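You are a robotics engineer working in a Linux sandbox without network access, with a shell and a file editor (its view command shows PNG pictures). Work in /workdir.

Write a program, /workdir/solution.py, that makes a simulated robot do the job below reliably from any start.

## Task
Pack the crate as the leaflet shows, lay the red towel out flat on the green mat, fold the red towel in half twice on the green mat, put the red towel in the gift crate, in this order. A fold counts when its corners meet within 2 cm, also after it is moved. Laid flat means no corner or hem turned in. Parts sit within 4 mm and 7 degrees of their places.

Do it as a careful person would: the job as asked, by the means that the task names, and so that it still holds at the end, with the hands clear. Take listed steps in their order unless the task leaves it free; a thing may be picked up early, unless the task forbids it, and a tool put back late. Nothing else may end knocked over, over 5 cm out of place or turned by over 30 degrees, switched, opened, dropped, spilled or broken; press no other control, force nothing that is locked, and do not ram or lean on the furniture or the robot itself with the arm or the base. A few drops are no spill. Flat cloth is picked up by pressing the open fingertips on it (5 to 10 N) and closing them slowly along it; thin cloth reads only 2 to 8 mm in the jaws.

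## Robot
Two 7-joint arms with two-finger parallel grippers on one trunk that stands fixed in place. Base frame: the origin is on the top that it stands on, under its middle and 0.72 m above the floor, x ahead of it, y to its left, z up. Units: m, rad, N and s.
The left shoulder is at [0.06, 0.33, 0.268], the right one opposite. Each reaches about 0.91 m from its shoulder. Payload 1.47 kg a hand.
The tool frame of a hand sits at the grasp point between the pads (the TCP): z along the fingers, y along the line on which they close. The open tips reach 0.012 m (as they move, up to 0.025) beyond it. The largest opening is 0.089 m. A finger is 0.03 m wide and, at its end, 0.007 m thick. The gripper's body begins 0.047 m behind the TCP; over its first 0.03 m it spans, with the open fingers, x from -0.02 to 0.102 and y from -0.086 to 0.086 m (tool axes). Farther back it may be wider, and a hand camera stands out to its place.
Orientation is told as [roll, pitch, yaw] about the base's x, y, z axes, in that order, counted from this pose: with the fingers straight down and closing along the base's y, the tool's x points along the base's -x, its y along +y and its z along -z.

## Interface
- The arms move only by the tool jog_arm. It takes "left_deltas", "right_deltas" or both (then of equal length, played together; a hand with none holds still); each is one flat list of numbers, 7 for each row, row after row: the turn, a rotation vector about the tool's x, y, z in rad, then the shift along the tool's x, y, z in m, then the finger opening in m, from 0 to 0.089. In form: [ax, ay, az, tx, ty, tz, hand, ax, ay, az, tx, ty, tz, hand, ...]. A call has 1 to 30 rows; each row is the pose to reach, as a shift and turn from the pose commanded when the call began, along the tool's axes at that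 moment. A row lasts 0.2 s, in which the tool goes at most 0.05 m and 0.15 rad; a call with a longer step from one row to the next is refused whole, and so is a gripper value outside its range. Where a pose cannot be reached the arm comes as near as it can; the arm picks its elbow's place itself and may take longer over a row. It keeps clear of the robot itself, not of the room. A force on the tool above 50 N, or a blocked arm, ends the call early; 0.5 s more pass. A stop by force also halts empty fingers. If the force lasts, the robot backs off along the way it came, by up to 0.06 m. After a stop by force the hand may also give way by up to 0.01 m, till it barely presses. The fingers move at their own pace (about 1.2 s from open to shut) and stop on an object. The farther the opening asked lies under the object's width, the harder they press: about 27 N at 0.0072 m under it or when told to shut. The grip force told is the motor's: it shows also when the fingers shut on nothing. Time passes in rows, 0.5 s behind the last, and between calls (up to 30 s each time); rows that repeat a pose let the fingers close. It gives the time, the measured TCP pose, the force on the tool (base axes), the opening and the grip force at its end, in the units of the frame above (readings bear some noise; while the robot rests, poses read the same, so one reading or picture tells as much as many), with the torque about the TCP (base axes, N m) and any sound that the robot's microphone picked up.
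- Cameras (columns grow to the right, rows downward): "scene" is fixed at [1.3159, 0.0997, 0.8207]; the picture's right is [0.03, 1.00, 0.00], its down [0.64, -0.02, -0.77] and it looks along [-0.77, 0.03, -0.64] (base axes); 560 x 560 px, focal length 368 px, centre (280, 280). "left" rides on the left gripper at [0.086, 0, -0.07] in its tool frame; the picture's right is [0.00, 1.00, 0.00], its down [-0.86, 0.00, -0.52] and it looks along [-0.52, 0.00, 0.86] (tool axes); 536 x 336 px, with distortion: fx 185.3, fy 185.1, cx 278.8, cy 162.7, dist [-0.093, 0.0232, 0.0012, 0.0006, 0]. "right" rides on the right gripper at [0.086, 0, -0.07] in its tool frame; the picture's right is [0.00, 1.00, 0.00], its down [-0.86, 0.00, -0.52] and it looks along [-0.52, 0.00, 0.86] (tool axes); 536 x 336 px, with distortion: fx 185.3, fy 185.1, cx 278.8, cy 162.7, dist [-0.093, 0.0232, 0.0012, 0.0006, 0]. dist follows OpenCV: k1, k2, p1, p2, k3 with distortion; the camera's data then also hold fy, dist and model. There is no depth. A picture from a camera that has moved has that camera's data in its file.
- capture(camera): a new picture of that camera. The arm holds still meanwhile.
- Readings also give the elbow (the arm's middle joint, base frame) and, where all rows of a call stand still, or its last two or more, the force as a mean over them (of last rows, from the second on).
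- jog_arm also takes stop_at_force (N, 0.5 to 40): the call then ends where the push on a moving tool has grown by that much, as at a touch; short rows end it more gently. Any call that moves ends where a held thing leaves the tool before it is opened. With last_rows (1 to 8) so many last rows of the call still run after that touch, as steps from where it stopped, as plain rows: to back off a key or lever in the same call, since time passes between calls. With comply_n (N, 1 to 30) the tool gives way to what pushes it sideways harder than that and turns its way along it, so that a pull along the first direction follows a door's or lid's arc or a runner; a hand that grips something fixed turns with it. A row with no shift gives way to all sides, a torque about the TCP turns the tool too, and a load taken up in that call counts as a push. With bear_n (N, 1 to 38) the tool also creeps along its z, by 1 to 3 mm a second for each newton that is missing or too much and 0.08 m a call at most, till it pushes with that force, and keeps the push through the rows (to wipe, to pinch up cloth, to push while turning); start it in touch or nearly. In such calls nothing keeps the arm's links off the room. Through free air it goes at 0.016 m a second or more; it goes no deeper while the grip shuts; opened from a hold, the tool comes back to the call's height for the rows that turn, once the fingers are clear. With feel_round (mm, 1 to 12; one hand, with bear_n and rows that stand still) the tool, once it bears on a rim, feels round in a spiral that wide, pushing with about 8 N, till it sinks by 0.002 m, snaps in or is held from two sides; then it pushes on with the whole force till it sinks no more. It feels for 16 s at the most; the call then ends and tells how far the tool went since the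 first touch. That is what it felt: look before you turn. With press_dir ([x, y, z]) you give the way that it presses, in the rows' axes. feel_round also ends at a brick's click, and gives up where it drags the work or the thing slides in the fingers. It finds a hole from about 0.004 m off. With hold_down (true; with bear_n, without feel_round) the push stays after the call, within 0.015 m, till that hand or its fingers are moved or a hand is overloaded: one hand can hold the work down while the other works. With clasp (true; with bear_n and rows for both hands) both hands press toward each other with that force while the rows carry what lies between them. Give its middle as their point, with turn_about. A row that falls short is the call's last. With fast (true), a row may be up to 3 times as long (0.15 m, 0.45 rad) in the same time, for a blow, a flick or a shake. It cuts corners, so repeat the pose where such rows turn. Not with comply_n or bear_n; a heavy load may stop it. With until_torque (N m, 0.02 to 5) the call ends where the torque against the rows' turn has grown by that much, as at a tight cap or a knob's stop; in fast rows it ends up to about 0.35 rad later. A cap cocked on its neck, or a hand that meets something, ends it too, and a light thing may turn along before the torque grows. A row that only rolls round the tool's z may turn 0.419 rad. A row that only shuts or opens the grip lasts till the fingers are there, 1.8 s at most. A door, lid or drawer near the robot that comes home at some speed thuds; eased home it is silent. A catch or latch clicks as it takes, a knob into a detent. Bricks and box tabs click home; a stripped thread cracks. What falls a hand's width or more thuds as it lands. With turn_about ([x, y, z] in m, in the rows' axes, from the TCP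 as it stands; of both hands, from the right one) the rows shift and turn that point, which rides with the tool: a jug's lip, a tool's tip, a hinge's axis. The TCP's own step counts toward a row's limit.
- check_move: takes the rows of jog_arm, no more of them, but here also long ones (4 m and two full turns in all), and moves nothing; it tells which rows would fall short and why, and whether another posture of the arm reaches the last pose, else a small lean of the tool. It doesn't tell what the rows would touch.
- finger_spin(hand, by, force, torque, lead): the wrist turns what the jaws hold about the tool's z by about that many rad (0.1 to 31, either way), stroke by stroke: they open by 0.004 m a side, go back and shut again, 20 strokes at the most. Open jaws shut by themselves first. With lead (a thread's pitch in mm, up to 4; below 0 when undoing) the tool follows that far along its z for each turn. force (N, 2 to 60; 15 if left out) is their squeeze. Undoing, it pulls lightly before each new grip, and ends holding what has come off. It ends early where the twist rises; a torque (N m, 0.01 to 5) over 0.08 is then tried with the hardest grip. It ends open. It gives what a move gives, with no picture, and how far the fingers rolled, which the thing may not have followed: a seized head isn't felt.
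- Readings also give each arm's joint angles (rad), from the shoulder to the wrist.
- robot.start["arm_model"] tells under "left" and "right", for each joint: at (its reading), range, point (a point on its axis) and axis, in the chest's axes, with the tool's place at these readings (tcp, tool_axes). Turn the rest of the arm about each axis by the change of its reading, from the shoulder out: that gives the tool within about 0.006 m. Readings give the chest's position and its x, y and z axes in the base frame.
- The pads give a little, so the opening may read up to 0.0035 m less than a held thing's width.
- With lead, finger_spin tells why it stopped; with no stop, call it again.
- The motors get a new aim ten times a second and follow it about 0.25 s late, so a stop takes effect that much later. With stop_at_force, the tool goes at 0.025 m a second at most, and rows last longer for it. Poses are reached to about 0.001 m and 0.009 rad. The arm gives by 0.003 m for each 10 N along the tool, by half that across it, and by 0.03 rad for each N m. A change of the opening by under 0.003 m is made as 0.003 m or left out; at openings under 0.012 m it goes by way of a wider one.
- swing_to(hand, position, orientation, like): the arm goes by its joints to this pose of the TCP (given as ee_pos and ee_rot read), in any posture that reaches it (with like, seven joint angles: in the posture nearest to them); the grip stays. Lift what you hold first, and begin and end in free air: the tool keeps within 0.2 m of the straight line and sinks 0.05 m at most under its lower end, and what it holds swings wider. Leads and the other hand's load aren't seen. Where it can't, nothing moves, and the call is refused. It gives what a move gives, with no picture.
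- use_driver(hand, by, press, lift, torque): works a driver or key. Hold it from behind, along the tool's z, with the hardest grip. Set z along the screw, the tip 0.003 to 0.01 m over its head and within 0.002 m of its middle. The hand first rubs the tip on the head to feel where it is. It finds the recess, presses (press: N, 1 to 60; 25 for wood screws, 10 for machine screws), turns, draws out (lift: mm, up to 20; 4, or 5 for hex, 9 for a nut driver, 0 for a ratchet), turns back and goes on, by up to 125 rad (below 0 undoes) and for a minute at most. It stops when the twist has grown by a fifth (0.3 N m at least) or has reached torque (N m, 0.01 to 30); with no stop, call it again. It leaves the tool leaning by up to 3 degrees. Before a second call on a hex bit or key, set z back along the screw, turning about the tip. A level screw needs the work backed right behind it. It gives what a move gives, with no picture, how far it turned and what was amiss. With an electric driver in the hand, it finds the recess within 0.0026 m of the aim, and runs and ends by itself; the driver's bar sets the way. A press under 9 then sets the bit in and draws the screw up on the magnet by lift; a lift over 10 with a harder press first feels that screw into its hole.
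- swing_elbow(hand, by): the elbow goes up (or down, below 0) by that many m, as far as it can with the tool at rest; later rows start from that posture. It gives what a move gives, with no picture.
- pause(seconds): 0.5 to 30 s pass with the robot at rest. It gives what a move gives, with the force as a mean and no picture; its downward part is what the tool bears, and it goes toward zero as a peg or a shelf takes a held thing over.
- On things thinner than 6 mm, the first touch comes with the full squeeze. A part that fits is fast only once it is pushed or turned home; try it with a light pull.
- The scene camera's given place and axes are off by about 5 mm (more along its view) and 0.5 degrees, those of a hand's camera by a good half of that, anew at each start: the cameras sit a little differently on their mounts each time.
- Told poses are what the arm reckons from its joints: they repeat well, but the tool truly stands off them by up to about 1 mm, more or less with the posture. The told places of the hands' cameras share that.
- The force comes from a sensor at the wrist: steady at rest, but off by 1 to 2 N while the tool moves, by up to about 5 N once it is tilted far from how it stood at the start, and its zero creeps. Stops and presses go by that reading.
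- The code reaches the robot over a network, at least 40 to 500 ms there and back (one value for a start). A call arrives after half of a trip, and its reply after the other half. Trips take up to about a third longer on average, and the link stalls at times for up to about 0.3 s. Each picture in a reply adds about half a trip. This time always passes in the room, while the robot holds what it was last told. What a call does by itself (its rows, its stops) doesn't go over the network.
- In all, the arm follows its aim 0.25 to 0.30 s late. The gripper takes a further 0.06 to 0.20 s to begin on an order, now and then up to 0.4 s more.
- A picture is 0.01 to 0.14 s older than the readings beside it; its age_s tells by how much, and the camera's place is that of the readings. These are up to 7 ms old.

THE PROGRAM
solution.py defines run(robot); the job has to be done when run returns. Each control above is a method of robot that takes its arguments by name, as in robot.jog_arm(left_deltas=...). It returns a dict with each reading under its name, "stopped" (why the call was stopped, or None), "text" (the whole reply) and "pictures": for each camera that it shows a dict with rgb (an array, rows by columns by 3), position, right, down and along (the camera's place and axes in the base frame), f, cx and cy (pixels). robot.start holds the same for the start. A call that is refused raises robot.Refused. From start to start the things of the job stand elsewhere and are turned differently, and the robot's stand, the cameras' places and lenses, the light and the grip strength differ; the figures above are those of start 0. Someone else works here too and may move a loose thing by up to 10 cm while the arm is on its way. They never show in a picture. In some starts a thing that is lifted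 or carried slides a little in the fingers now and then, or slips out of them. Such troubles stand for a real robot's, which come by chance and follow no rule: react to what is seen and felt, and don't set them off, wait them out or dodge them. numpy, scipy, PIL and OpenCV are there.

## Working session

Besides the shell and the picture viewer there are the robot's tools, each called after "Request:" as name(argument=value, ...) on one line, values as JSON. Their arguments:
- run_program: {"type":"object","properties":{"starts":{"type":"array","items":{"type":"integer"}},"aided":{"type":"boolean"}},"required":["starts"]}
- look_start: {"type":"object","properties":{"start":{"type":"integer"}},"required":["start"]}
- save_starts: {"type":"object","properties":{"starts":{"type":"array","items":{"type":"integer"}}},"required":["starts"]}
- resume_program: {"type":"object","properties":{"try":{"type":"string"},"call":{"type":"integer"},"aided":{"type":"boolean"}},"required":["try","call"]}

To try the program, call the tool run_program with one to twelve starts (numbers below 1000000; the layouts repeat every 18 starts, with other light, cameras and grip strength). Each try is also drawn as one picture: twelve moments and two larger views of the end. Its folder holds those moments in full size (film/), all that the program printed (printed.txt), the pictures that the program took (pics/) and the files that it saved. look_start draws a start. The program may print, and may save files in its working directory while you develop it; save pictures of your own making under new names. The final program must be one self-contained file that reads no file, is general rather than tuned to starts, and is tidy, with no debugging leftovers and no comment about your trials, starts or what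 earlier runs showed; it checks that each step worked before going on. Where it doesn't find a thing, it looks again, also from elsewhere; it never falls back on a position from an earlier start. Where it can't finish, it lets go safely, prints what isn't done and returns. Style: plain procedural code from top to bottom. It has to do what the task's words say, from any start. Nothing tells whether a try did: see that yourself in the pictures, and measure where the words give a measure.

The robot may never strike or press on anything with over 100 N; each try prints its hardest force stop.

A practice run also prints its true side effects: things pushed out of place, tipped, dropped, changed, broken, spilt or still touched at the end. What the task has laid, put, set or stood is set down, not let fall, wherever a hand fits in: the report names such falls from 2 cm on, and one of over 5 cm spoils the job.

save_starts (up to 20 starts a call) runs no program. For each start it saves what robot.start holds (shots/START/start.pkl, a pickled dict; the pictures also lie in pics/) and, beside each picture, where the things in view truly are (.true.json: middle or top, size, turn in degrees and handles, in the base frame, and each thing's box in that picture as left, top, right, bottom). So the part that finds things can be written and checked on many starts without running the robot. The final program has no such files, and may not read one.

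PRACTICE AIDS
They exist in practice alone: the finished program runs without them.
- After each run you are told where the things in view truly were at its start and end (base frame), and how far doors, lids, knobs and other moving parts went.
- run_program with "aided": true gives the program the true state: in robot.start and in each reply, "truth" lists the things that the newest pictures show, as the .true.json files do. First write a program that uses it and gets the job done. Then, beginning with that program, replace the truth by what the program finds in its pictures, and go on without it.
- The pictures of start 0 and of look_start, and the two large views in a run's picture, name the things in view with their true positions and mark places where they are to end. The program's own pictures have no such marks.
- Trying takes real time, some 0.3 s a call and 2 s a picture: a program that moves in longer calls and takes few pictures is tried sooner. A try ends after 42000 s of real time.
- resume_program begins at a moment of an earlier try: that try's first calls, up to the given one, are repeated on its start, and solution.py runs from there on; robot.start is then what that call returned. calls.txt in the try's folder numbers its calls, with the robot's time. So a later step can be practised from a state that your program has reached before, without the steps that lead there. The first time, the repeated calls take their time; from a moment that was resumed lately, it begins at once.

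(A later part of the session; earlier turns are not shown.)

```bash
cd /workdir; cat src/a_motion.py; cat dev/h.py; cat verbose.py
```

```text
"""Packs the gift crate, lays the towel flat, folds it twice and puts it into the crate."""
from itertools import product

import cv2
import numpy as np
from scipy import ndimage
from scipy.optimize import least_squares
from scipy.spatial.transform import Rotation
from scipy.special import expit

UP = np.array([0.0, 0.0, 1.0])
DOWN_POSE = np.diag([-1.0, 1.0, -1.0])      # tool axes at roll = pitch = yaw = 0
CAMERA_AT = np.array([0.086, 0.0, -0.07])   # hand camera, in the tool frame
HANDS = ("left", "right")
OTHER = {"left": "right", "right": "left"}
SHOULDER = {"left": np.array([0.06, 0.33, 0.268]), "right": np.array([0.06, -0.33, 0.268])}
JOINT_SENSE = {"left": -1, "right": 1}     # the arms mirror each other
OPEN = 0.089
WRIST = 0.247          # how far the wrist lies behind the grasp point
CARRY_HEIGHT = 0.19    # of a hand that takes a part over the others
SAFE_HEIGHT = 0.34     # of a hand that passes over the leaflet

state = {}      # the robot, its last readings, the openings asked and what was found so far


class Trouble(Exception):
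    """A step could not be finished."""


# ---------------------------------------------------------------- geometry

def turn(vector):
    return cv2.Rodrigues(np.asarray(vector, float))[0]


def turn_between(a, b):
    """Rotation vector, in base axes, that takes the axes a to the axes b."""
    return Rotation.from_matrix(b @ a.T).as_rotvec()


def along(angle):
    return np.array([np.cos(angle), np.sin(angle), 0.0])


def heading(vector):
    return np.arctan2(vector[1], vector[0])


def norm(vector):
    return float(np.linalg.norm(vector))


def unit(vector):
    return vector / max(norm(vector), 1e-9)


def wrap(angle, period=2 * np.pi):
    return (angle + period / 2) % period - period / 2


def at_height(point, z):
    return np.array([point[0], point[1], z])


def tool_axes(yaw, lean=(0, 0, 0)):
    """Fingers down at that yaw, then tipped toward the level vector lean by its length."""
    return turn(np.cross(lean, UP)) @ turn(yaw * UP) @ DOWN_POSE


def yaw_and_lean(axes):
    fingers = axes[:, 2]
    lean = unit(at_height(fingers, 0)) * np.arccos(np.clip(-fingers[2], -1, 1))
    return heading(-(turn(np.cross(UP, lean)) @ axes)[:, 0]), lean


# ---------------------------------------------------------------- moving the arms

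def pose(hand):
    now = state["now"]
    axes = Rotation.from_euler("xyz", now[hand + "_ee_rot"]).as_matrix() @ DOWN_POSE
    return np.array(now[hand + "_ee_pos"]), axes


def aim(hand):
    return state["aim"].get(hand) or pose(hand)


def opening(hand):
    return state["now"][hand + "_gripper_width"]


def grip_force(hand):
    return state["now"][hand + "_grip_force"]


def force(hand):
    return np.array(state["now"][hand + "_force"])


def wrench(hand):
    return np.array([state["now"][hand + "_force"], state["now"][hand + "_ft_torque"]])


def tip_length(width):
    """How far the fingertips reach beyond the grasp point at an opening."""
    return np.interp(width, [0.015, 0.03, 0.045, 0.06, 0.075, OPEN], [0.025, 0.0247, 0.0235, 0.0212, 0.0172, 0.012])


def bearing_of(hand, place):
    return heading(place[:2] - SHOULDER[hand][:2])


def distance_of(hand, place):
    return norm(place[:2] - SHOULDER[hand][:2])


def wrist_reach(hand, place, axes):
    return norm(place - WRIST * axes[:, 2] - SHOULDER[hand])


def cramped(hand, place, axes):
    """Whether a pose brings the wrist so near the shoulder that the elbow has to swing down."""
    return wrist_reach(hand, place, axes) < 0.2


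def deltas(hand, rows):
    """Rows of (place, axes, opening) in the form that the arm takes; turns may pass half a round."""
    (here, axes), flat, last = aim(hand), [], np.zeros(3)
    for place, row_axes, width in rows:
        twist = axes.T @ turn_between(axes, row_axes)
        last = min(twist, twist - 2 * np.pi * unit(twist), key=lambda other: norm(other - last))
        flat += [*last, *(axes.T @ (place - here)), width]
    return {hand + "_deltas": [float(value) for value in flat]}


def play(paths, **options):
    """Runs rows of (place, axes[, opening]) for one or both hands; tells whether it was stopped."""
    if any(cramped(hand, *row[:2]) and not cramped(hand, *aim(hand)) for hand in paths for row in paths[hand]):
        raise Trouble("a hand would come too near its own base")
    count = max(len(rows) for rows in paths.values())
    for first in range(0, count, 30):
        orders = {}
        for hand, rows in paths.items():
            part = []
            for row in (rows + rows[-1:] * count)[first:min(first + 30, count)]:
                if len(row) > 2:
                    state["asked"][hand] = row[2]
                part.append((*row[:2], state["asked"][hand]))
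            orders.update(deltas(hand, part))
            state["aim"][hand] = part[-1][:2]
        state["now"] = state["robot"].jog_arm(**orders, **options)
        for hand in paths:
            follow_aim(hand, bool(state["now"]["stopped"] or "bear_n" in options))
        if state["now"]["stopped"] or "out of reach" in state["now"]["text"]:
            return True
    return False


def follow_aim(hand, lost):
    """Keeps track of the commanded pose, which the readings only show in coarse steps."""
    (place, axes), (true_place, true_axes) = aim(hand), pose(hand)
    shift, twist = true_place - place, turn_between(axes, true_axes)
    lost = lost or norm(shift) > 0.01 or norm(twist) > 0.06
    share = 1.0 if lost else 0.2 if norm(force(hand)) < 1.5 else 0.0
    state["aim"][hand] = place + share * shift, turn(share * twist) @ axes


def line(start, end, step=0.04, count=None):
    shift, twist = end[0] - start[0], turn_between(start[1], end[1])
    count = count or int(max(norm(shift) / step, norm(twist) / 0.13)) + 1
    return [(start[0] + shift * k / count, turn(twist * k / count) @ start[1])
            for k in range(1, count + 1)]


def polar(hand, place, axes):
    """A pose about the shoulder. The yaw is counted so that the last joint never meets its stop."""
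    out = place - SHOULDER[hand]
    bearing = heading(out)
    yaw, lean = yaw_and_lean(axes)
    return np.r_[norm(out[:2]), bearing, place[2], (yaw - bearing) % (2 * np.pi),
                 (turn(-bearing * UP) @ lean)[:2]]


def arc(hand, start, end, straight=False):
    """Rows that lead round the arm's own base; with straight, they leave the line only where the base is near."""
    a, b = polar(hand, *start), polar(hand, *end)
    wrist = np.pi - JOINT_SENSE[hand] * state["now"][hand + "_joint angles"][6]
    a[3] = wrist + wrap(a[3] - wrist)
    for count in range(1, 300):
        rows = []
        for k in range(count + 1):
            reach, bearing, z, yaw, lean_x, lean_y = a + (b - a) * k / count
            if straight:
                chord = start[0] + (end[0] - start[0]) * k / count
                reach, bearing = max(distance_of(hand, chord), min(reach, 0.28)), bearing_of(hand, chord)
            rows.append((at_height(SHOULDER[hand] + reach * along(bearing), z),
                         tool_axes(yaw + bearing, turn(bearing * UP) @ [lean_x, lean_y, 0])))
        if all(norm(q[0] - p[0]) < 0.04 and norm(turn_between(p[1], q[1])) < 0.13
               for p, q in zip(rows, rows[1:])):
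            return rows[1:]


def move(hand, place, axes=None, width=None, step=0.04, **options):
    if width is not None:
        state["asked"][hand] = width
    start = aim(hand)
    return play({hand: line(start, (place, start[1] if axes is None else axes), step)}, **options)


def raised(hand, place, axes, height):
    """A pose at that height at least; it is drawn toward the base if the arm would else be stretched."""
    high, most = at_height(place, max(height, place[2])), max(0.66, wrist_reach(hand, place, axes))
    while wrist_reach(hand, high, axes) > most and distance_of(hand, high) > 0.3:
        high = high - 0.01 * along(bearing_of(hand, place))
    return high, axes


def travel(hand, place, axes, height=None, width=None):
    """Up to a clear height, round the base, and down to the place. A part is carried over the table."""
    if width is not None:
        state["asked"][hand] = width
    mend_posture(hand)
    start = aim(hand)
    if height is None:
        height = max(CARRY_HEIGHT, start[0][2])
    lifted, above = raised(hand, *start, height), raised(hand, place, axes, height)
    rows = line(start, lifted) if height > start[0][2] + 0.002 else []
    rows += arc(hand, lifted, above, straight=bool(state["places"]) and grip_force(hand) > 5)
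    rows += line(above, (place, axes)) if above[0][2] > place[2] + 0.002 else []
    if play({hand: rows}):
        raise Trouble(state["now"]["stopped"] or f"the {hand} arm does not reach that far")
    raise_elbow(hand)


def descend(hand, z, touch, step=0.005):
    """Straight down to z, or till the push has grown by touch; tells whether it met something."""
    place, axes = aim(hand)
    touched = move(hand, at_height(place, z), step=step, stop_at_force=touch)
    if touched:
        place, axes = line((place, axes), pose(hand), count=2)[0]
        state["aim"][hand] = at_height(place, pose(hand)[0][2]), axes
    return touched


def rise(hand, z):
    move(hand, at_height(aim(hand)[0], max(z, aim(hand)[0][2])))


def set_fingers(hand, width):
    play({hand: [(*aim(hand), width)]})


def can_reach(hand, place, axes):
    rows = arc(hand, aim(hand), (at_height(place, max(place[2], 0.15)), axes))
    rows = rows[::-1][::len(rows) // 10 + 1][::-1] + [(place, axes)]
    orders = deltas(hand, [(*row, state["asked"][hand]) for row in rows])
    return "short" not in state["robot"].check_move(**orders)["text"]


def wrist_turn(hand, place, yaw):
    """How far a yaw at that place turns the wrist from the middle of its range."""
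    return abs(wrap(yaw - bearing_of(hand, place) - np.pi))


def raise_elbow(hand):
    """Brings an elbow that has swung out sideways back over the line from shoulder to wrist."""
    place, axes = pose(hand)
    sideways = np.cross(UP, unit(at_height(place - WRIST * axes[:, 2] - SHOULDER[hand], 0)))
    if abs((np.array(state["now"][hand + "_elbow"]) - SHOULDER[hand]) @ sideways) > 0.06:
        state["now"] = state["robot"].swing_elbow(hand=hand, by=0.3)
        follow_aim(hand, True)


def mend_posture(hand):
    """Turns back an upper arm that has swung round its shoulder: from there the elbow would sink."""
    if abs(state["now"][hand + "_joint angles"][2]) < np.pi / 2:
        return
    out = at_height(aim(hand)[0] - SHOULDER[hand], 0)
    rise(hand, 0.2)
    move(hand, aim(hand)[0] + max(0.0, 0.34 - norm(out)) * unit(out))
    now, joints = state["now"], state["now"][hand + "_joint angles"]
    like = [float(JOINT_SENSE[hand] * heading(out)), 0.0, 0.0, joints[3], 0.0, joints[5], joints[6]]
    try:
        state["now"] = state["robot"].swing_to(hand=hand, position=list(now[hand + "_ee_pos"]),
                                               orientation=list(now[hand + "_ee_rot"]), like=like)
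    except state["robot"].Refused:
        return
    follow_aim(hand, True)
"dev harness: builds the solution from src/ and logs each call"
import glob,time,numpy as np,pickle
np.set_printoptions(precision=4,suppress=True,linewidth=170)
LOG=[]
class Spy:
    def __init__(s,robot): s.r=robot; s.Refused=robot.Refused; s.start=robot.start; s.truth=robot.start.get('truth'); s.f=open('log.txt','a'); s.n=0
    def __getattr__(s,name):
        def call(**kw):
            t=time.time(); s.n+=1
            try: r=getattr(s.r,name)(**kw)
            except s.r.Refused as e:
                print(s.n,name,'REFUSED',e,file=s.f,flush=True); raise
            if 'truth' in r: s.truth=r['truth']
            if name=='capture': print(s.n,name,kw,file=s.f,flush=True); return r
            if name=='check_move': print(s.n,name,r['text'],file=s.f,flush=True); return r
            extra=[l for l in r['text'].split('\n') if not l.startswith(('time_s','left_','right_','chest','left joints','right joints'))]
            hs=[h for h in('left','right') if h+'_deltas' in kw or kw.get('hand')==h] or ['left','right']
            o={k:v for k,v in kw.items() if 'deltas' not in k and k not in('like','position','orientation','hand')}
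            for h in hs:
                print(f"{s.n} {name[:5]} t={r['time_s']} ({time.time()-t:.0f}) {h[0]} n={len(kw.get(h+'_deltas',[]))//7} p={r[h+'_ee_pos']} r={r[h+'_ee_rot']} F={r[h+'_force']} T={r[h+'_ft_torque']} w={r[h+'_gripper_width']} g={r[h+'_grip_force']} q={np.round(r[h+'_joint angles'],2).tolist()}",o or '',extra or '',file=s.f,flush=True)
            return r
        return call
    def note(s,*a): print('#',*a,file=s.f,flush=True)
def source(): return '\n\n'.join(open(f).read() for f in sorted(glob.glob('/workdir/src/*.py')))
exec(compile(source(),'src','exec'),globals())
def init(robot):
    spy=Spy(robot); st=robot.start
    state.update(robot=spy,now=st,aim={},places={},feet={},tried=[],chance=np.random.default_rng(0),mount={h:np.zeros(6) for h in HANDS},gains={h:np.ones(3) for h in HANDS},asked={h:(min(OPEN,st[h+'_gripper_width']) if st[h+'_grip_force']<3 else 0.0) for h in HANDS},
        shoulder={'left':np.array([.06,.33,.268]),'right':np.array([.06,-.33,.268])})
    mod=pickle.load(open('/workdir/shots/0/start.pkl','rb'))['arm_model']
    state['sense']={h:np.sign(np.dot(mod[h]['axis'][6],mod[h]['tool_axes'][2])) for h in HANDS}
    return spy
def note(*a): state['robot'].note(*a)
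def thing(name): return [t for t in state['robot'].truth if t['name']==name]
s_=np.sqrt(.5); U=np.array([-s_,s_,0]); V=np.array([s_,s_,0]); MAT=np.array([0.29,0.368,0.003])
def M(u,v,z=0.): return MAT+u*U+v*V+z*UP
def toM(p): d=np.array(p)-MAT; return np.array([d@U,d@V,d[2]])
rad=np.radians
def corners():
    t=thing('red towel')
    return (' '.join('(%d,%d,%d)'%tuple(np.round(toM(c)*1e3)) for c in t[0]['own_corners']),t[0]['lies_open'],t[0]['top_z']) if t else None
def packed(robot):
    r=init(robot); state.update(pickle.load(open('/workdir/dev/state0.pkl','rb')))
    state['mat']=np.array([0.29,0.368,rad(135)]); state['hanging']=M(-0.15,0.05); return r
def shot(c='scene'):
    state['robot'].capture(camera=c); note('towel',corners())
def bare(robot):
    r=init(robot); state['mat']=np.array([0.29,0.368,rad(135)]); state['hanging']=M(-0.15,0.02)
    P=look_round({'right':[40]}); park('right'); P+=look_round({'left':[15]}); balance_colours(P); return r
def guarded(f):
    def run(robot):
        try: f(robot)
        except Exception as e:
            import traceback; note('FAILED',repr(e),[(x.name,x.lineno) for x in traceback.extract_tb(e.__traceback__)][1:5])
    return run

def mm(p): return '(%d,%d,%d)'%tuple(np.round(toM(p)*1e3))
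def stroke(hand,a,b,axes,gap):
    off=-0.025*axes[:,2]+(gap+0.007*abs(axes[2,1])+0.015*abs(axes[2,0]))*UP
    move(hand,a+off+0.05*UP,axes,0.0); move(hand,a+off,step=0.015)
    move(hand,b+off,step=0.01); move(hand,b+off-0.04*axes[:,2]); shot(hand)
def resumed(robot):
    r=packed(robot); state['mount']['left'][:]=0; state['gains']={h:np.ones(3) for h in HANDS}; return r
def tilt(axes,lean): return turn(np.cross(lean,UP))@axes
def ext(w): return np.interp(w,[0.015,0.03,0.045,0.06,0.075,0.089],[0.025,0.0247,0.0235,0.0212,0.0172,0.0121])
def spread():
    c=np.array(thing('red towel')[0]['own_corners']); return round(1e3*max(norm(a-b) for a in c for b in c))
def sweep(hand,middle,axes,span,end=0.0,shift=np.zeros(3),press=7):
    tips=lambda w,z: at_height(middle+(span-w)/2*shift,z)-ext(w)*axes[:,2]
    travel(hand,tips(span,0.03),axes,0.12,span); descend(hand,0.015,3,step=0.0015)
    z=(aim(hand)[0]+ext(span)*axes[:,2])[2]
    ws=np.r_[[span]*3,np.linspace(span,end,int((span-end)/0.005)+1)[1:],[end]*2]
    play({hand:[(tips(w,z),axes,w) for w in ws]},bear_n=press); note('swept',hand,opening(hand),force(hand),state['now'][hand+'_grip_force'])
    rise(hand,0.045)
def variant():
    "pops the next line of dev/queue.txt"
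    L=open('/workdir/dev/queue.txt').read().split('\n'); open('/workdir/dev/queue.txt','w').write('\n'.join(L[1:])); note('variant',L[0]); return L[0]

import os,re
START=int(re.findall(r'start(\d+)',os.getcwd())[-1]) if 'start' in os.getcwd() else -1
KEEP=('mount','gains','mat','crate','hanging')
def keep(): os.makedirs('/workdir/dev/cal',exist_ok=True); pickle.dump({k:state[k] for k in KEEP},open(f'/workdir/dev/cal/{START}.pkl','wb'))
def resumed(robot):
    r=init(robot); state.update(pickle.load(open(f'/workdir/dev/cal/{START}.pkl','rb'))); return r
def bare(robot):
    r=init(robot); P=survey(robot.start); state['hanging']=on_mat(-0.15,0.02); keep(); state['P']=P; return r
def part(name):
    return [(t['centre'],t['yaw'],t['tilt'],t['foot_top_z'][0]) for t in thing(name.replace("first ","").replace("second ",""))]

def rel():
    t=thing('red towel')
    if not t: return None
    c=np.array([toM(p) for p in t[0]['own_corners']])*1e3
    return ' '.join('(%d,%d,%d)'%tuple(p) for p in np.round(np.r_[c[:1],c[1:]-c[0]*[1,1,0]])), spread()
def toM(p):
    d=np.array(p)-on_mat(0,0); return np.array([d@way(1,0),d@way(0,1),d[2]])
def thing(name): return [t for t in state['robot'].truth or [] if t['name']==name]
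def spread():
    t=thing('red towel')
    if not t: return None
    c=np.array(t[0]['own_corners']); return round(1e3*max(norm(a-b) for a in c for b in c))
"python verbose.py [minutes]: self-contained solution.py that keeps the notes and writes log.txt"
import glob,sys
s='\n\n'.join(open(f).read() for f in sorted(glob.glob('/workdir/src/*.py')))
h=open('/workdir/dev/h.py').read(); spy=h[h.index('class Spy'):h.index('def source')]
spy=spy.replace("t=time.time(); s.n+=1","t=time.time(); s.n+=1\n            if t-T0[0]>%d: raise TimeoutError('practice time is up')"%(60*int(sys.argv[1])))
s+='''

import time,pickle,traceback
np.set_printoptions(precision=4,suppress=True,linewidth=170)
T0=[0]
'''+spy+'''
def note(*a):
    state['robot'].note(*a)
    if 'mat' in state and 'crate' in state: pickle.dump({**{k:state[k] for k in ('mount','gains','mat','crate')},'hanging':on_mat(-0.15,0.02)},open('cal.pkl','wb'))
def thing(name): return [t for t in state['robot'].truth or [] if t['name']==name]
def toM(p):
    d=np.array(p)-on_mat(0,0); return np.array([d@way(1,0),d@way(0,1),d[2]])
def mm(p): return '(%d,%d,%d)'%tuple(np.round(toM(p)*1e3))
def corners():
    t=thing('red towel')
    return (' '.join(map(mm,t[0]['own_corners'])),t[0]['lies_open'],t[0]['top_z']) if t else ''
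rel=corners
def part(name): return [(t['centre'],t['yaw'],t['tilt'],t['foot_top_z'][0]) for t in thing(name.replace("first ","").replace("second ",""))]
job=run
def run(robot):
    T0[0]=time.time()
    try: job(Spy(robot))
    except Exception as e:
        print('CRASH',repr(e)); note('FAILED',repr(e),[(x.name,x.lineno) for x in traceback.extract_tb(e.__traceback__)][1:7])
    note('END',round((time.time()-T0[0])/60),'min',time.strftime('%H:%M'))
'''
open('/workdir/solution.py','w').write(s)
```

```bash
cd /workdir; sed -n 1,110p src/c_things.py; grep -n "def fit" -A48 src/b_vision.py; cat dev/off.py
```

```text
# ---------------------------------------------------------------- the things of the job

# The crate in its own frame: x across it, y from the back with the pocket to the front.
RIM, FLOOR, WALL = 0.0415, 0.005, 0.0056
HALF_WIDTH, HALF_DEPTH = 0.1178, 0.1347
GROOVE, RIB = 0.0054, 0.0058
SIDE_GROOVES_Y, BACK_GROOVES_X = -0.0557, 0.039
POCKET_HALF_WIDTH, POCKET_Y = 0.0288, -0.1431

MAT_SIZE, MAT_TOP, MAT_GREEN = (0.456, 0.346), 0.003, np.array([0.68, 1.0, 0.79])
RACK_TOP, BOARD_THICKNESS, TIN_WIDTH = 0.006, 0.004, 0.053

# Boards: colour, length and height. Tins: colour and height.
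BOARDS = {"long divider": ("blue", 0.234, 0.05), "first short divider": ("yellow", 0.088, 0.05),
          "second short divider": ("yellow", 0.088, 0.05), "greeting board": ("white", 0.056, 0.085)}
DIVIDERS, DIVIDER_TOP = list(BOARDS)[:3], FLOOR + 0.05
TINS = {"tea tin": ("green", 0.070), "candle tin": ("pink", 0.062), "cocoa tin": ("purple", 0.066)}
PART_COLOURS = {name: data[0] for name, data in (BOARDS | TINS).items()}
SIZES = ({name: np.array([length, BOARD_THICKNESS, height]) for name, (_, length, height) in BOARDS.items()}
         | {name: np.array([TIN_WIDTH, TIN_WIDTH, height]) for name, (_, height) in TINS.items()})
SEATS = {name: 0.0215 if name == "greeting board" else FLOOR for name in SIZES}     # the heights of their feet

# Where the leaflet puts them: x, y and yaw in the crate's frame. A short divider's notch is ahead.
CELLS_X, CELLS_Y = 0.0794, -0.0963
PLACES = {"long divider": (0.0, SIDE_GROOVES_Y, 0.0),
          "first short divider": (-BACK_GROOVES_X, -0.0899, np.pi / 2),
          "second short divider": (BACK_GROOVES_X, -0.0899, np.pi / 2),
          "tea tin": (CELLS_X, CELLS_Y, 0.0), "candle tin": (0.0, CELLS_Y, 0.0),
          "cocoa tin": (-CELLS_X, CELLS_Y, 0.0), "greeting board": (0.0, POCKET_Y, 0.0)}


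def crate_outline():
    """The edges of the light top of the crate's walls, ribs and pocket."""
    edges = []

    def add(start, end, outward, spacing=0.018):
        outward = at_height(outward, 0)
        edges.extend(edge(at_height(start, RIM), at_height(end, RIM), outward, outward, spacing))

    x, y, groove_y = HALF_WIDTH, HALF_DEPTH, SIDE_GROOVES_Y
    for side in (-1, 1):
        add((side * x, 0.005 - y), (side * x, groove_y - 0.012), (-side, 0))
        add((side * x, groove_y + 0.012), (side * x, y - 0.005), (-side, 0))
        add((side * (x + WALL), -y), (side * (x + WALL), y), (side, 0))
        add((side * (x - 0.005), -y), (side * (BACK_GROOVES_X + 0.012), -y), (0, 1))
        add((side * x, -y - WALL), (side * (POCKET_HALF_WIDTH + 0.008), -y - WALL), (0, -1))
        add((side * POCKET_HALF_WIDTH, -y - WALL), (side * POCKET_HALF_WIDTH, -y - 2 * WALL), (-side, 0))
        add((-POCKET_HALF_WIDTH, POCKET_Y + side * WALL / 2), (POCKET_HALF_WIDTH, POCKET_Y + side * WALL / 2),
            (0, -side), 0.01)
        for rib in (-1, 1):
            for off, facing in ((rib * GROOVE / 2, -rib), (rib * (GROOVE / 2 + RIB), rib)):
                add((side * x, groove_y + off), (side * (x - RIB), groove_y + off), (0, facing))
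                add((side * BACK_GROOVES_X + off, -y), (side * BACK_GROOVES_X + off, RIB - y), (facing, 0))
    add((0.012 - BACK_GROOVES_X, -y), (BACK_GROOVES_X - 0.012, -y), (0, 1))
    add((0.005 - x, y), (x - 0.005, y), (0, -1))
    add((-x, y + WALL), (x, y + WALL), (0, 1))
    return np.array(edges)


def part_outline(name, foot):
    length, width, height = SIZES[name]
    if name in BOARDS:
        return prism(rectangle(length, width), foot, foot + height, 0.008)
    return prism([width / 2 * along(k * np.pi / 18) for k in range(36)], foot, foot + height, 0.012)


def edge_colour(name):
    """The tea tin and the greeting board may stand before their own colour: the mat's and the table's."""
    return None if name in ("tea tin", "greeting board") else PART_COLOURS[name]


def mat_outline():
    return prism(rectangle(*MAT_SIZE), 0.0, MAT_TOP, 0.02)


def shifted(place, x, y, yaw=0.0):
    """A place (x, y, yaw) that is given in the frame of another."""
    return np.r_[(at_height(place, 0) + turn(place[2] * UP) @ [x, y, 0])[:2], place[2] + yaw]


def way(u, v):
    """A level vector: u along the mat toward the robot's left, v across it away from the robot."""
    return u * along(state["mat"][2]) + v * along(state["mat"][2] - np.pi / 2)


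def on_mat(u, v, z=0.0):
    return at_height(state["mat"], MAT_TOP + z) + way(u, v)


def pixels_of(picture, outline, place):
    """The part of a picture that an upright convex solid covers."""
    origin, axes = level_frame(place)
    corners = cv2.convexHull(project(picture, origin + outline[:, 0] @ axes.T).astype(np.int32))
    mask = cv2.fillConvexPoly(np.zeros(picture["free"].shape, np.uint8), corners, 1)
    return cv2.dilate(mask, np.ones((7, 7))) > 0


def mat_pixels(picture):
    corners = [at_height(shifted(state["mat"], *corner), MAT_TOP) for corner in rectangle(*MAT_SIZE)]
    rim = [a + share * (b - a) for a, b in zip(corners, corners[1:] + corners) for share in np.arange(0, 1, 0.05)]
    mask = np.zeros(picture["free"].shape, np.uint8)
    cv2.fillPoly(mask, [project(picture, np.array(rim)).astype(np.int32)], 1)
    return cv2.dilate(mask, np.ones((7, 7))) > 0


# ---------------------------------------------------------------- finding them

WORK_AREA = ((0.35, 0.05), 0.85)
HALF_TURN = np.radians(np.arange(0, 180, 3))

186:def fit(pictures, outline, colour, guess, reaches=(4, 2.5, 1.5), frame=level_frame, calibrate=False):
187-    """Moves a guess till the outline lies on the pictures' edges; also gives the share that does.
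188-
189-    With calibrate, the seat of the camera on its mount is found along with it.
190-    """
191-    hand, count = pictures[0]["hand"], len(guess)
192-    values = np.r_[guess, state["mount"][hand] if calibrate else []]
193-    stiffness = np.r_[([150.0] * max(2, count - 3) + [15.0] * 3)[:count], [100.0] * 3, [60.0] * 3][:len(values)]
194-
195-    def misses(trial, edges, expected=None):
196-        if calibrate:
197-            state["mount"][hand] = trial[count:].copy()
198-        origin, axes = frame(trial[:count])
199-        gaps = [((project(picture, origin + outline[found, 0] @ axes.T) - pixels[found])
200-                 * normal[found]).sum(1) * (1 if expected is None else weight[found])
201-                for picture, (_, found, pixels, normal, weight) in zip(pictures, edges)]
202-        return np.concatenate(gaps if expected is None else gaps + [(trial - expected) * stiffness])
203-
204-    for reach in reaches:
205-        edges = [find_edges(picture, outline, frame(values[:count]), colour, reach)
206-                 for picture in pictures]
207-        expected = np.r_[values[:count], np.zeros(6)][:len(values)]
208-        values = least_squares(misses, values, args=(edges, expected), loss="soft_l1",
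209-                               f_scale=0.15 * reach, x_scale=1e-3, max_nfev=12).x
210-        gaps = misses(values, edges)
211-    in_view = sum(seen[0].sum() for seen in edges)
212-    return values[:count], (np.abs(gaps) < 0.6 * reaches[-1]).sum() / max(in_view, 8)
213-
214-
215-def best_fit(pictures, outline, colour, guesses, reaches=(4, 2.5, 1.5)):
216-    return max((fit(pictures, outline, colour, guess, reaches) for guess in guesses),
217-               key=lambda result: result[1])
import sys; sys.path.insert(0,'/workdir')
from dev.h import *
import json,os
from mont import mont
state.update(mount={h:np.zeros(6) for h in HANDS},gains={h:np.ones(3) for h in HANDS})
def load(f):
    d=json.load(open(f[:-4]+'.json')); d['rgb']=cv2.imread(f)[:,:,::-1]
    p=prepared(d,'left' if 'left' in f else 'right'); p['file']=f; return p
def loadrun(run): return [load(f) for f in sorted(glob.glob(f'/workdir/runs/{run}/pics/*.png')) if 'scene' not in f]
def truth(s):
    T={}
    for f in glob.glob(f'/workdir/shots/{s%18}/pics/*.true.json'):
        for t in json.load(open(f))['things']:
            p=np.array(t.get('centre',t.get('top'))); L=T.setdefault(t['name'],[])
            if not any(np.allclose(p,q) for q in L): L.append(p)
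    return T
def overlay(pic,items,sc=2):
    im=cv2.resize(pic['rgb'][:,:,::-1].clip(0,255).astype(np.uint8),None,fx=sc,fy=sc,interpolation=cv2.INTER_CUBIC)
    for outline,frame,colour in items:
        v,f,q,n,w=find_edges(pic,outline,frame,colour,1.5); uv=project(pic,frame[0]+outline[:,0]@frame[1].T)
        for a,b,o in zip(uv[v],q[v],f[v]):
            cv2.circle(im,tuple(np.round((a+.5)*sc-.5).astype(int).tolist()),1,(255,0,0),-1)
            if o: cv2.circle(im,tuple(np.round((b+.5)*sc-.5).astype(int).tolist()),1,(0,0,255),-1)
    return im
def noted(run,rx,n=1):
    "for each note that matches: (line, call, files of the last n captures)"
    fs=sorted(glob.glob(f'/workdir/runs/{run}/pics/*.png'),key=lambda f:int(os.path.basename(f).split('_')[0]))[3:]; k=0; out=[]
    cal=f'/workdir/dev/cal/{run.split("start")[1]}.pkl'
    cal=f'/workdir/runs/{run}/cal.pkl' if os.path.exists(f'/workdir/runs/{run}/cal.pkl') else cal
    if os.path.exists(cal): state.update(pickle.load(open(cal,'rb')))
    for l in open(f'/workdir/runs/{run}/log.txt'):
        if l[:1].isdigit(): call=int(l.split()[0]); k+=l.split()[1]=='capture'
        elif re.search(rx,l): out.append((l.strip(),call,fs[k-n:k]))
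    return out
def bgr(p): return p['rgb'][:,:,::-1].clip(0,255).astype(np.uint8)
class R:
    def note(s,*a): print(*a[2:],end=' ')
state['robot']=R(); state['chance']=np.random.default_rng(0)
```

```bash
cd /workdir; grep -H "check greeting" runs/13[12]*/log.txt | cut -c1-200; ls runs | tail -22; cat dev/t4.py | head -50
```

```text
runs/131_start1010/log.txt:# check greeting board [ 1.1004  1.6395 24.4222] 0.93 []
runs/131_start1011/log.txt:# check greeting board [-0.2998  0.3293  6.0843] 0.9 []
runs/131_start1014/log.txt:# check greeting board [ 6.6071 -2.8067 74.2859] 0.68 []
runs/131_start1016/log.txt:# check greeting board [  0.0746   0.638  122.0315] 0.37 []
runs/132_start1012/log.txt:# check greeting board [  3.3712   2.6826 -40.7544] 0.95 [([-0.066, 0.558, 0.065], -46.0, 1, 0.022)]
runs/132_start1013/log.txt:# check greeting board [   0.41      2.2235 -116.2168] 0.48 [([-0.068, 0.556, 0.065], -45.0, 2, 0.022)]
runs/132_start1015/log.txt:# check greeting board [-0.4849 -1.83   43.0632] 0.48 [([0.546, 0.447, 0.065], 89.0, 3, 0.022)]
runs/132_start1016/log.txt:# check greeting board [-0.4534 -0.6887 -2.4084] 0.92 [([-0.066, 0.556, 0.065], -45.0, 1, 0.022)]
runs/132_start1017/log.txt:# check greeting board [ -0.5655  -0.8574 -45.0339] 0.5 [([-0.067, 0.555, 0.065], -45.0, 1, 0.022)]
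124_start201
125_start201
126_start201
127_start201
128_start201
129_start201
130_start201
131_start1008
131_start1010
131_start1011
131_start1012
131_start1013
131_start1014
131_start1015
131_start1016
131_start1017
132_start1008
132_start1012
132_start1013
132_start1015
132_start1016
132_start1017
from off import *
rows=[]
for run in sys.argv[1:]:
    N=noted(run,r'^# (FLAT|FOLD|edge)',3); ims=[]
    def top(f,c,hu,hv,z,n=300):
        p=load(f); u=np.linspace(hu,-hu,int(n*hu/hv)); v=np.linspace(hv,-hv,n)
        P=on_mat(*c,z)+u[None,:,None]*way(1,0)+v[:,None,None]*way(0,1); uv=project(p,P).astype(np.float32)
        return cv2.remap(cv2.imread(f),uv[...,0],uv[...,1],cv2.INTER_CUBIC)
    g=lambda k:[n for n in N if k in n[0]]
    ims=[top(g('FLAT')[0][2][0],(-0.01,0.035),0.22,0.165,0.002),top(g('FOLD')[0][2][-1],(-0.12,0.015),0.128,0.096,0.005),top(g('edge')[0][2][-1],(-0.12,0.015),0.128,0.096,0.005),top(g('FOLD')[-1][2][-1],(0.39,0.065),0.128,0.096,0.008)]
    rows.append(np.hstack(ims))
cv2.imwrite('/workdir/viz/a.png',np.vstack(rows))
```

```bash
cd /workdir; grep -n -B3 "short by" runs/132_start1008/log.txt | cut -c1-260 | head -24; grep "^# crate" runs/132_start1008/log.txt | tail -1
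```

```text
31-# found tea tin [0.6775 0.0163 0.    ]
32-# found candle tin [0.7575 0.1413 0.    ]
33-# found cocoa tin [0.6675 0.2363 0.    ]
34:29 check_move left hand would fall short: row 10, 11 (row 10: joint 7 at its end (1 is at the shoulder); short by 0.005 m and 0.332 rad; another posture of the arm reaches the last pose)
--
116-91 jog_a t=167.1 (5) l n=30 p=[0.1218, 0.619, 0.0974] r=[0.01, -0.002, -2.573] F=[0.0, -0.1, -0.1] T=[0.02, 0.0, 0.0] w=0.064 g=0.1 q=[-1.08, -0.38, -0.31, 2.82, -0.16, 0.7, -0.67]  
117-92 jog_a t=168.0 (1) l n=1 p=[0.1214, 0.62, 0.0662] r=[0.009, -0.002, -2.573] F=[0.4, 0.2, 0.1] T=[-0.04, 0.05, 0.0] w=0.064 g=0.0 q=[-1.07, -0.27, -0.33, 2.84, -0.15, 0.56, -0.69]  
118-93 jog_a t=169.4 (2) l n=22 p=[0.1213, 0.6196, 0.0616] r=[0.01, -0.002, -2.573] F=[0.4, -0.3, 1.0] T=[-0.03, 0.01, 0.0] w=0.064 g=0.4 q=[-1.06, -0.25, -0.34, 2.85, -0.15, 0.54, -0.69] {'stop_at_force': 3.0} ["stopped in row 4 (left hand): the force on the 
119:# short by 0.0384662795365006 [([0.47, 0.067, 0.031], -135.0, 0, 0.006), ([0.103, 0.608, 0.007], -147.0, 90, 0.005)]
--
137-# plan 1 [('(306,15,23)', np.float64(0.28)), ('(-55,-4,163)', np.float64(0.01)), ('(-110,3,166)', np.float64(0.01))]
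138-108 jog_a t=194.1 (5) l n=29 p=[0.0845, 0.5951, 0.0662] r=[-0.007, 0.003, -2.578] F=[0.1, -0.2, 0.3] T=[0.03, 0.01, 0.0] w=0.064 g=0.0 q=[-1.13, -0.41, -0.42, 2.95, -0.3, 0.58, -0.7]  
139-109 jog_a t=195.7 (2) l n=22 p=[0.0844, 0.5956, 0.0618] r=[-0.009, 0.007, -2.576] F=[0.3, 0.1, 0.6] T=[-0.01, -0.01, 0.01] w=0.064 g=0.1 q=[-1.13, -0.39, -0.43, 2.96, -0.3, 0.56, -0.7] {'stop_at_force': 3.0} ["stopped in row 5 (left hand): the force on the
140:# short by 0.03889034687492849 [([0.47, 0.067, 0.031], -135.0, 0, 0.006), ([0.103, 0.608, 0.007], -147.0, 90, 0.005)]
--
160-# plan 1 [('(297,58,23)', np.float64(0.09)), ('(-89,24,163)', np.float64(0.0)), ('(-71,-28,166)', np.float64(0.01))]
161-126 jog_a t=222.4 (5) l n=29 p=[0.1221, 0.6194, 0.066] r=[0.007, -0.002, -2.576] F=[0.0, -0.3, 0.0] T=[0.04, 0.0, 0.0] w=0.064 g=0.0 q=[-0.93, -0.28, -0.48, 2.84, -0.23, 0.57, -0.63]  
162-127 jog_a t=223.9 (2) l n=22 p=[0.1219, 0.6196, 0.0617] r=[0.007, 0.0, -2.576] F=[-0.2, -0.3, 1.1] T=[0.0, 0.0, 0.0] w=0.064 g=0.6 q=[-0.93, -0.26, -0.48, 2.85, -0.23, 0.55, -0.64] {'stop_at_force': 3.0} ["stopped in row 4 (left hand): the force on the too
163:# short by 0.03863470462013513 [([0.47, 0.067, 0.031], -135.0, 0, 0.006), ([0.103, 0.608, 0.007], -147.0, 90, 0.005)]
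--
183-143 jog_a t=249.4 (4) l n=28 p=[0.0849, 0.5944, 0.0659] r=[-0.011, 0.002, -2.571] F=[0.3, -0.3, 0.4] T=[0.05, 0.05, 0.0] w=0.064 g=0.0 q=[-0.96, -0.45, -0.63, 2.94, -0.47, 0.61, -0.58]  
184-144 swing t=250.5 (1) l n=0 p=[0.0854, 0.5946, 0.066] r=[-0.012, 0.006, -2.569] F=[0.3, -0.3, 0.3] T=[0.05, 0.04, 0.0] w=0.064 g=0.1 q=[-1.13, -0.42, -0.42, 2.96, -0.31, 0.58, -0.68] {'by': 0.3} ['left hand out of reach, approached as far as the arm can: r
185-145 jog_a t=251.9 (2) l n=22 p=[0.0854, 0.595, 0.0621] r=[-0.012, 0.006, -2.569] F=[0.3, -0.4, 0.3] T=[0.05, 0.02, 0.0] w=0.064 g=0.0 q=[-1.12, -0.4, -0.43, 2.96, -0.31, 0.56, -0.68] {'stop_at_force': 3.0} ["stopped in row 4 (left hand): the force on the t
186:# short by 0.03947790745703388 [([0.47, 0.067, 0.031], -135.0, 0, 0.006), ([0.103, 0.608, 0.007], -147.0, 90, 0.005)]
# crate [  36.0405  656.4998 5496.6501] 0.97
```

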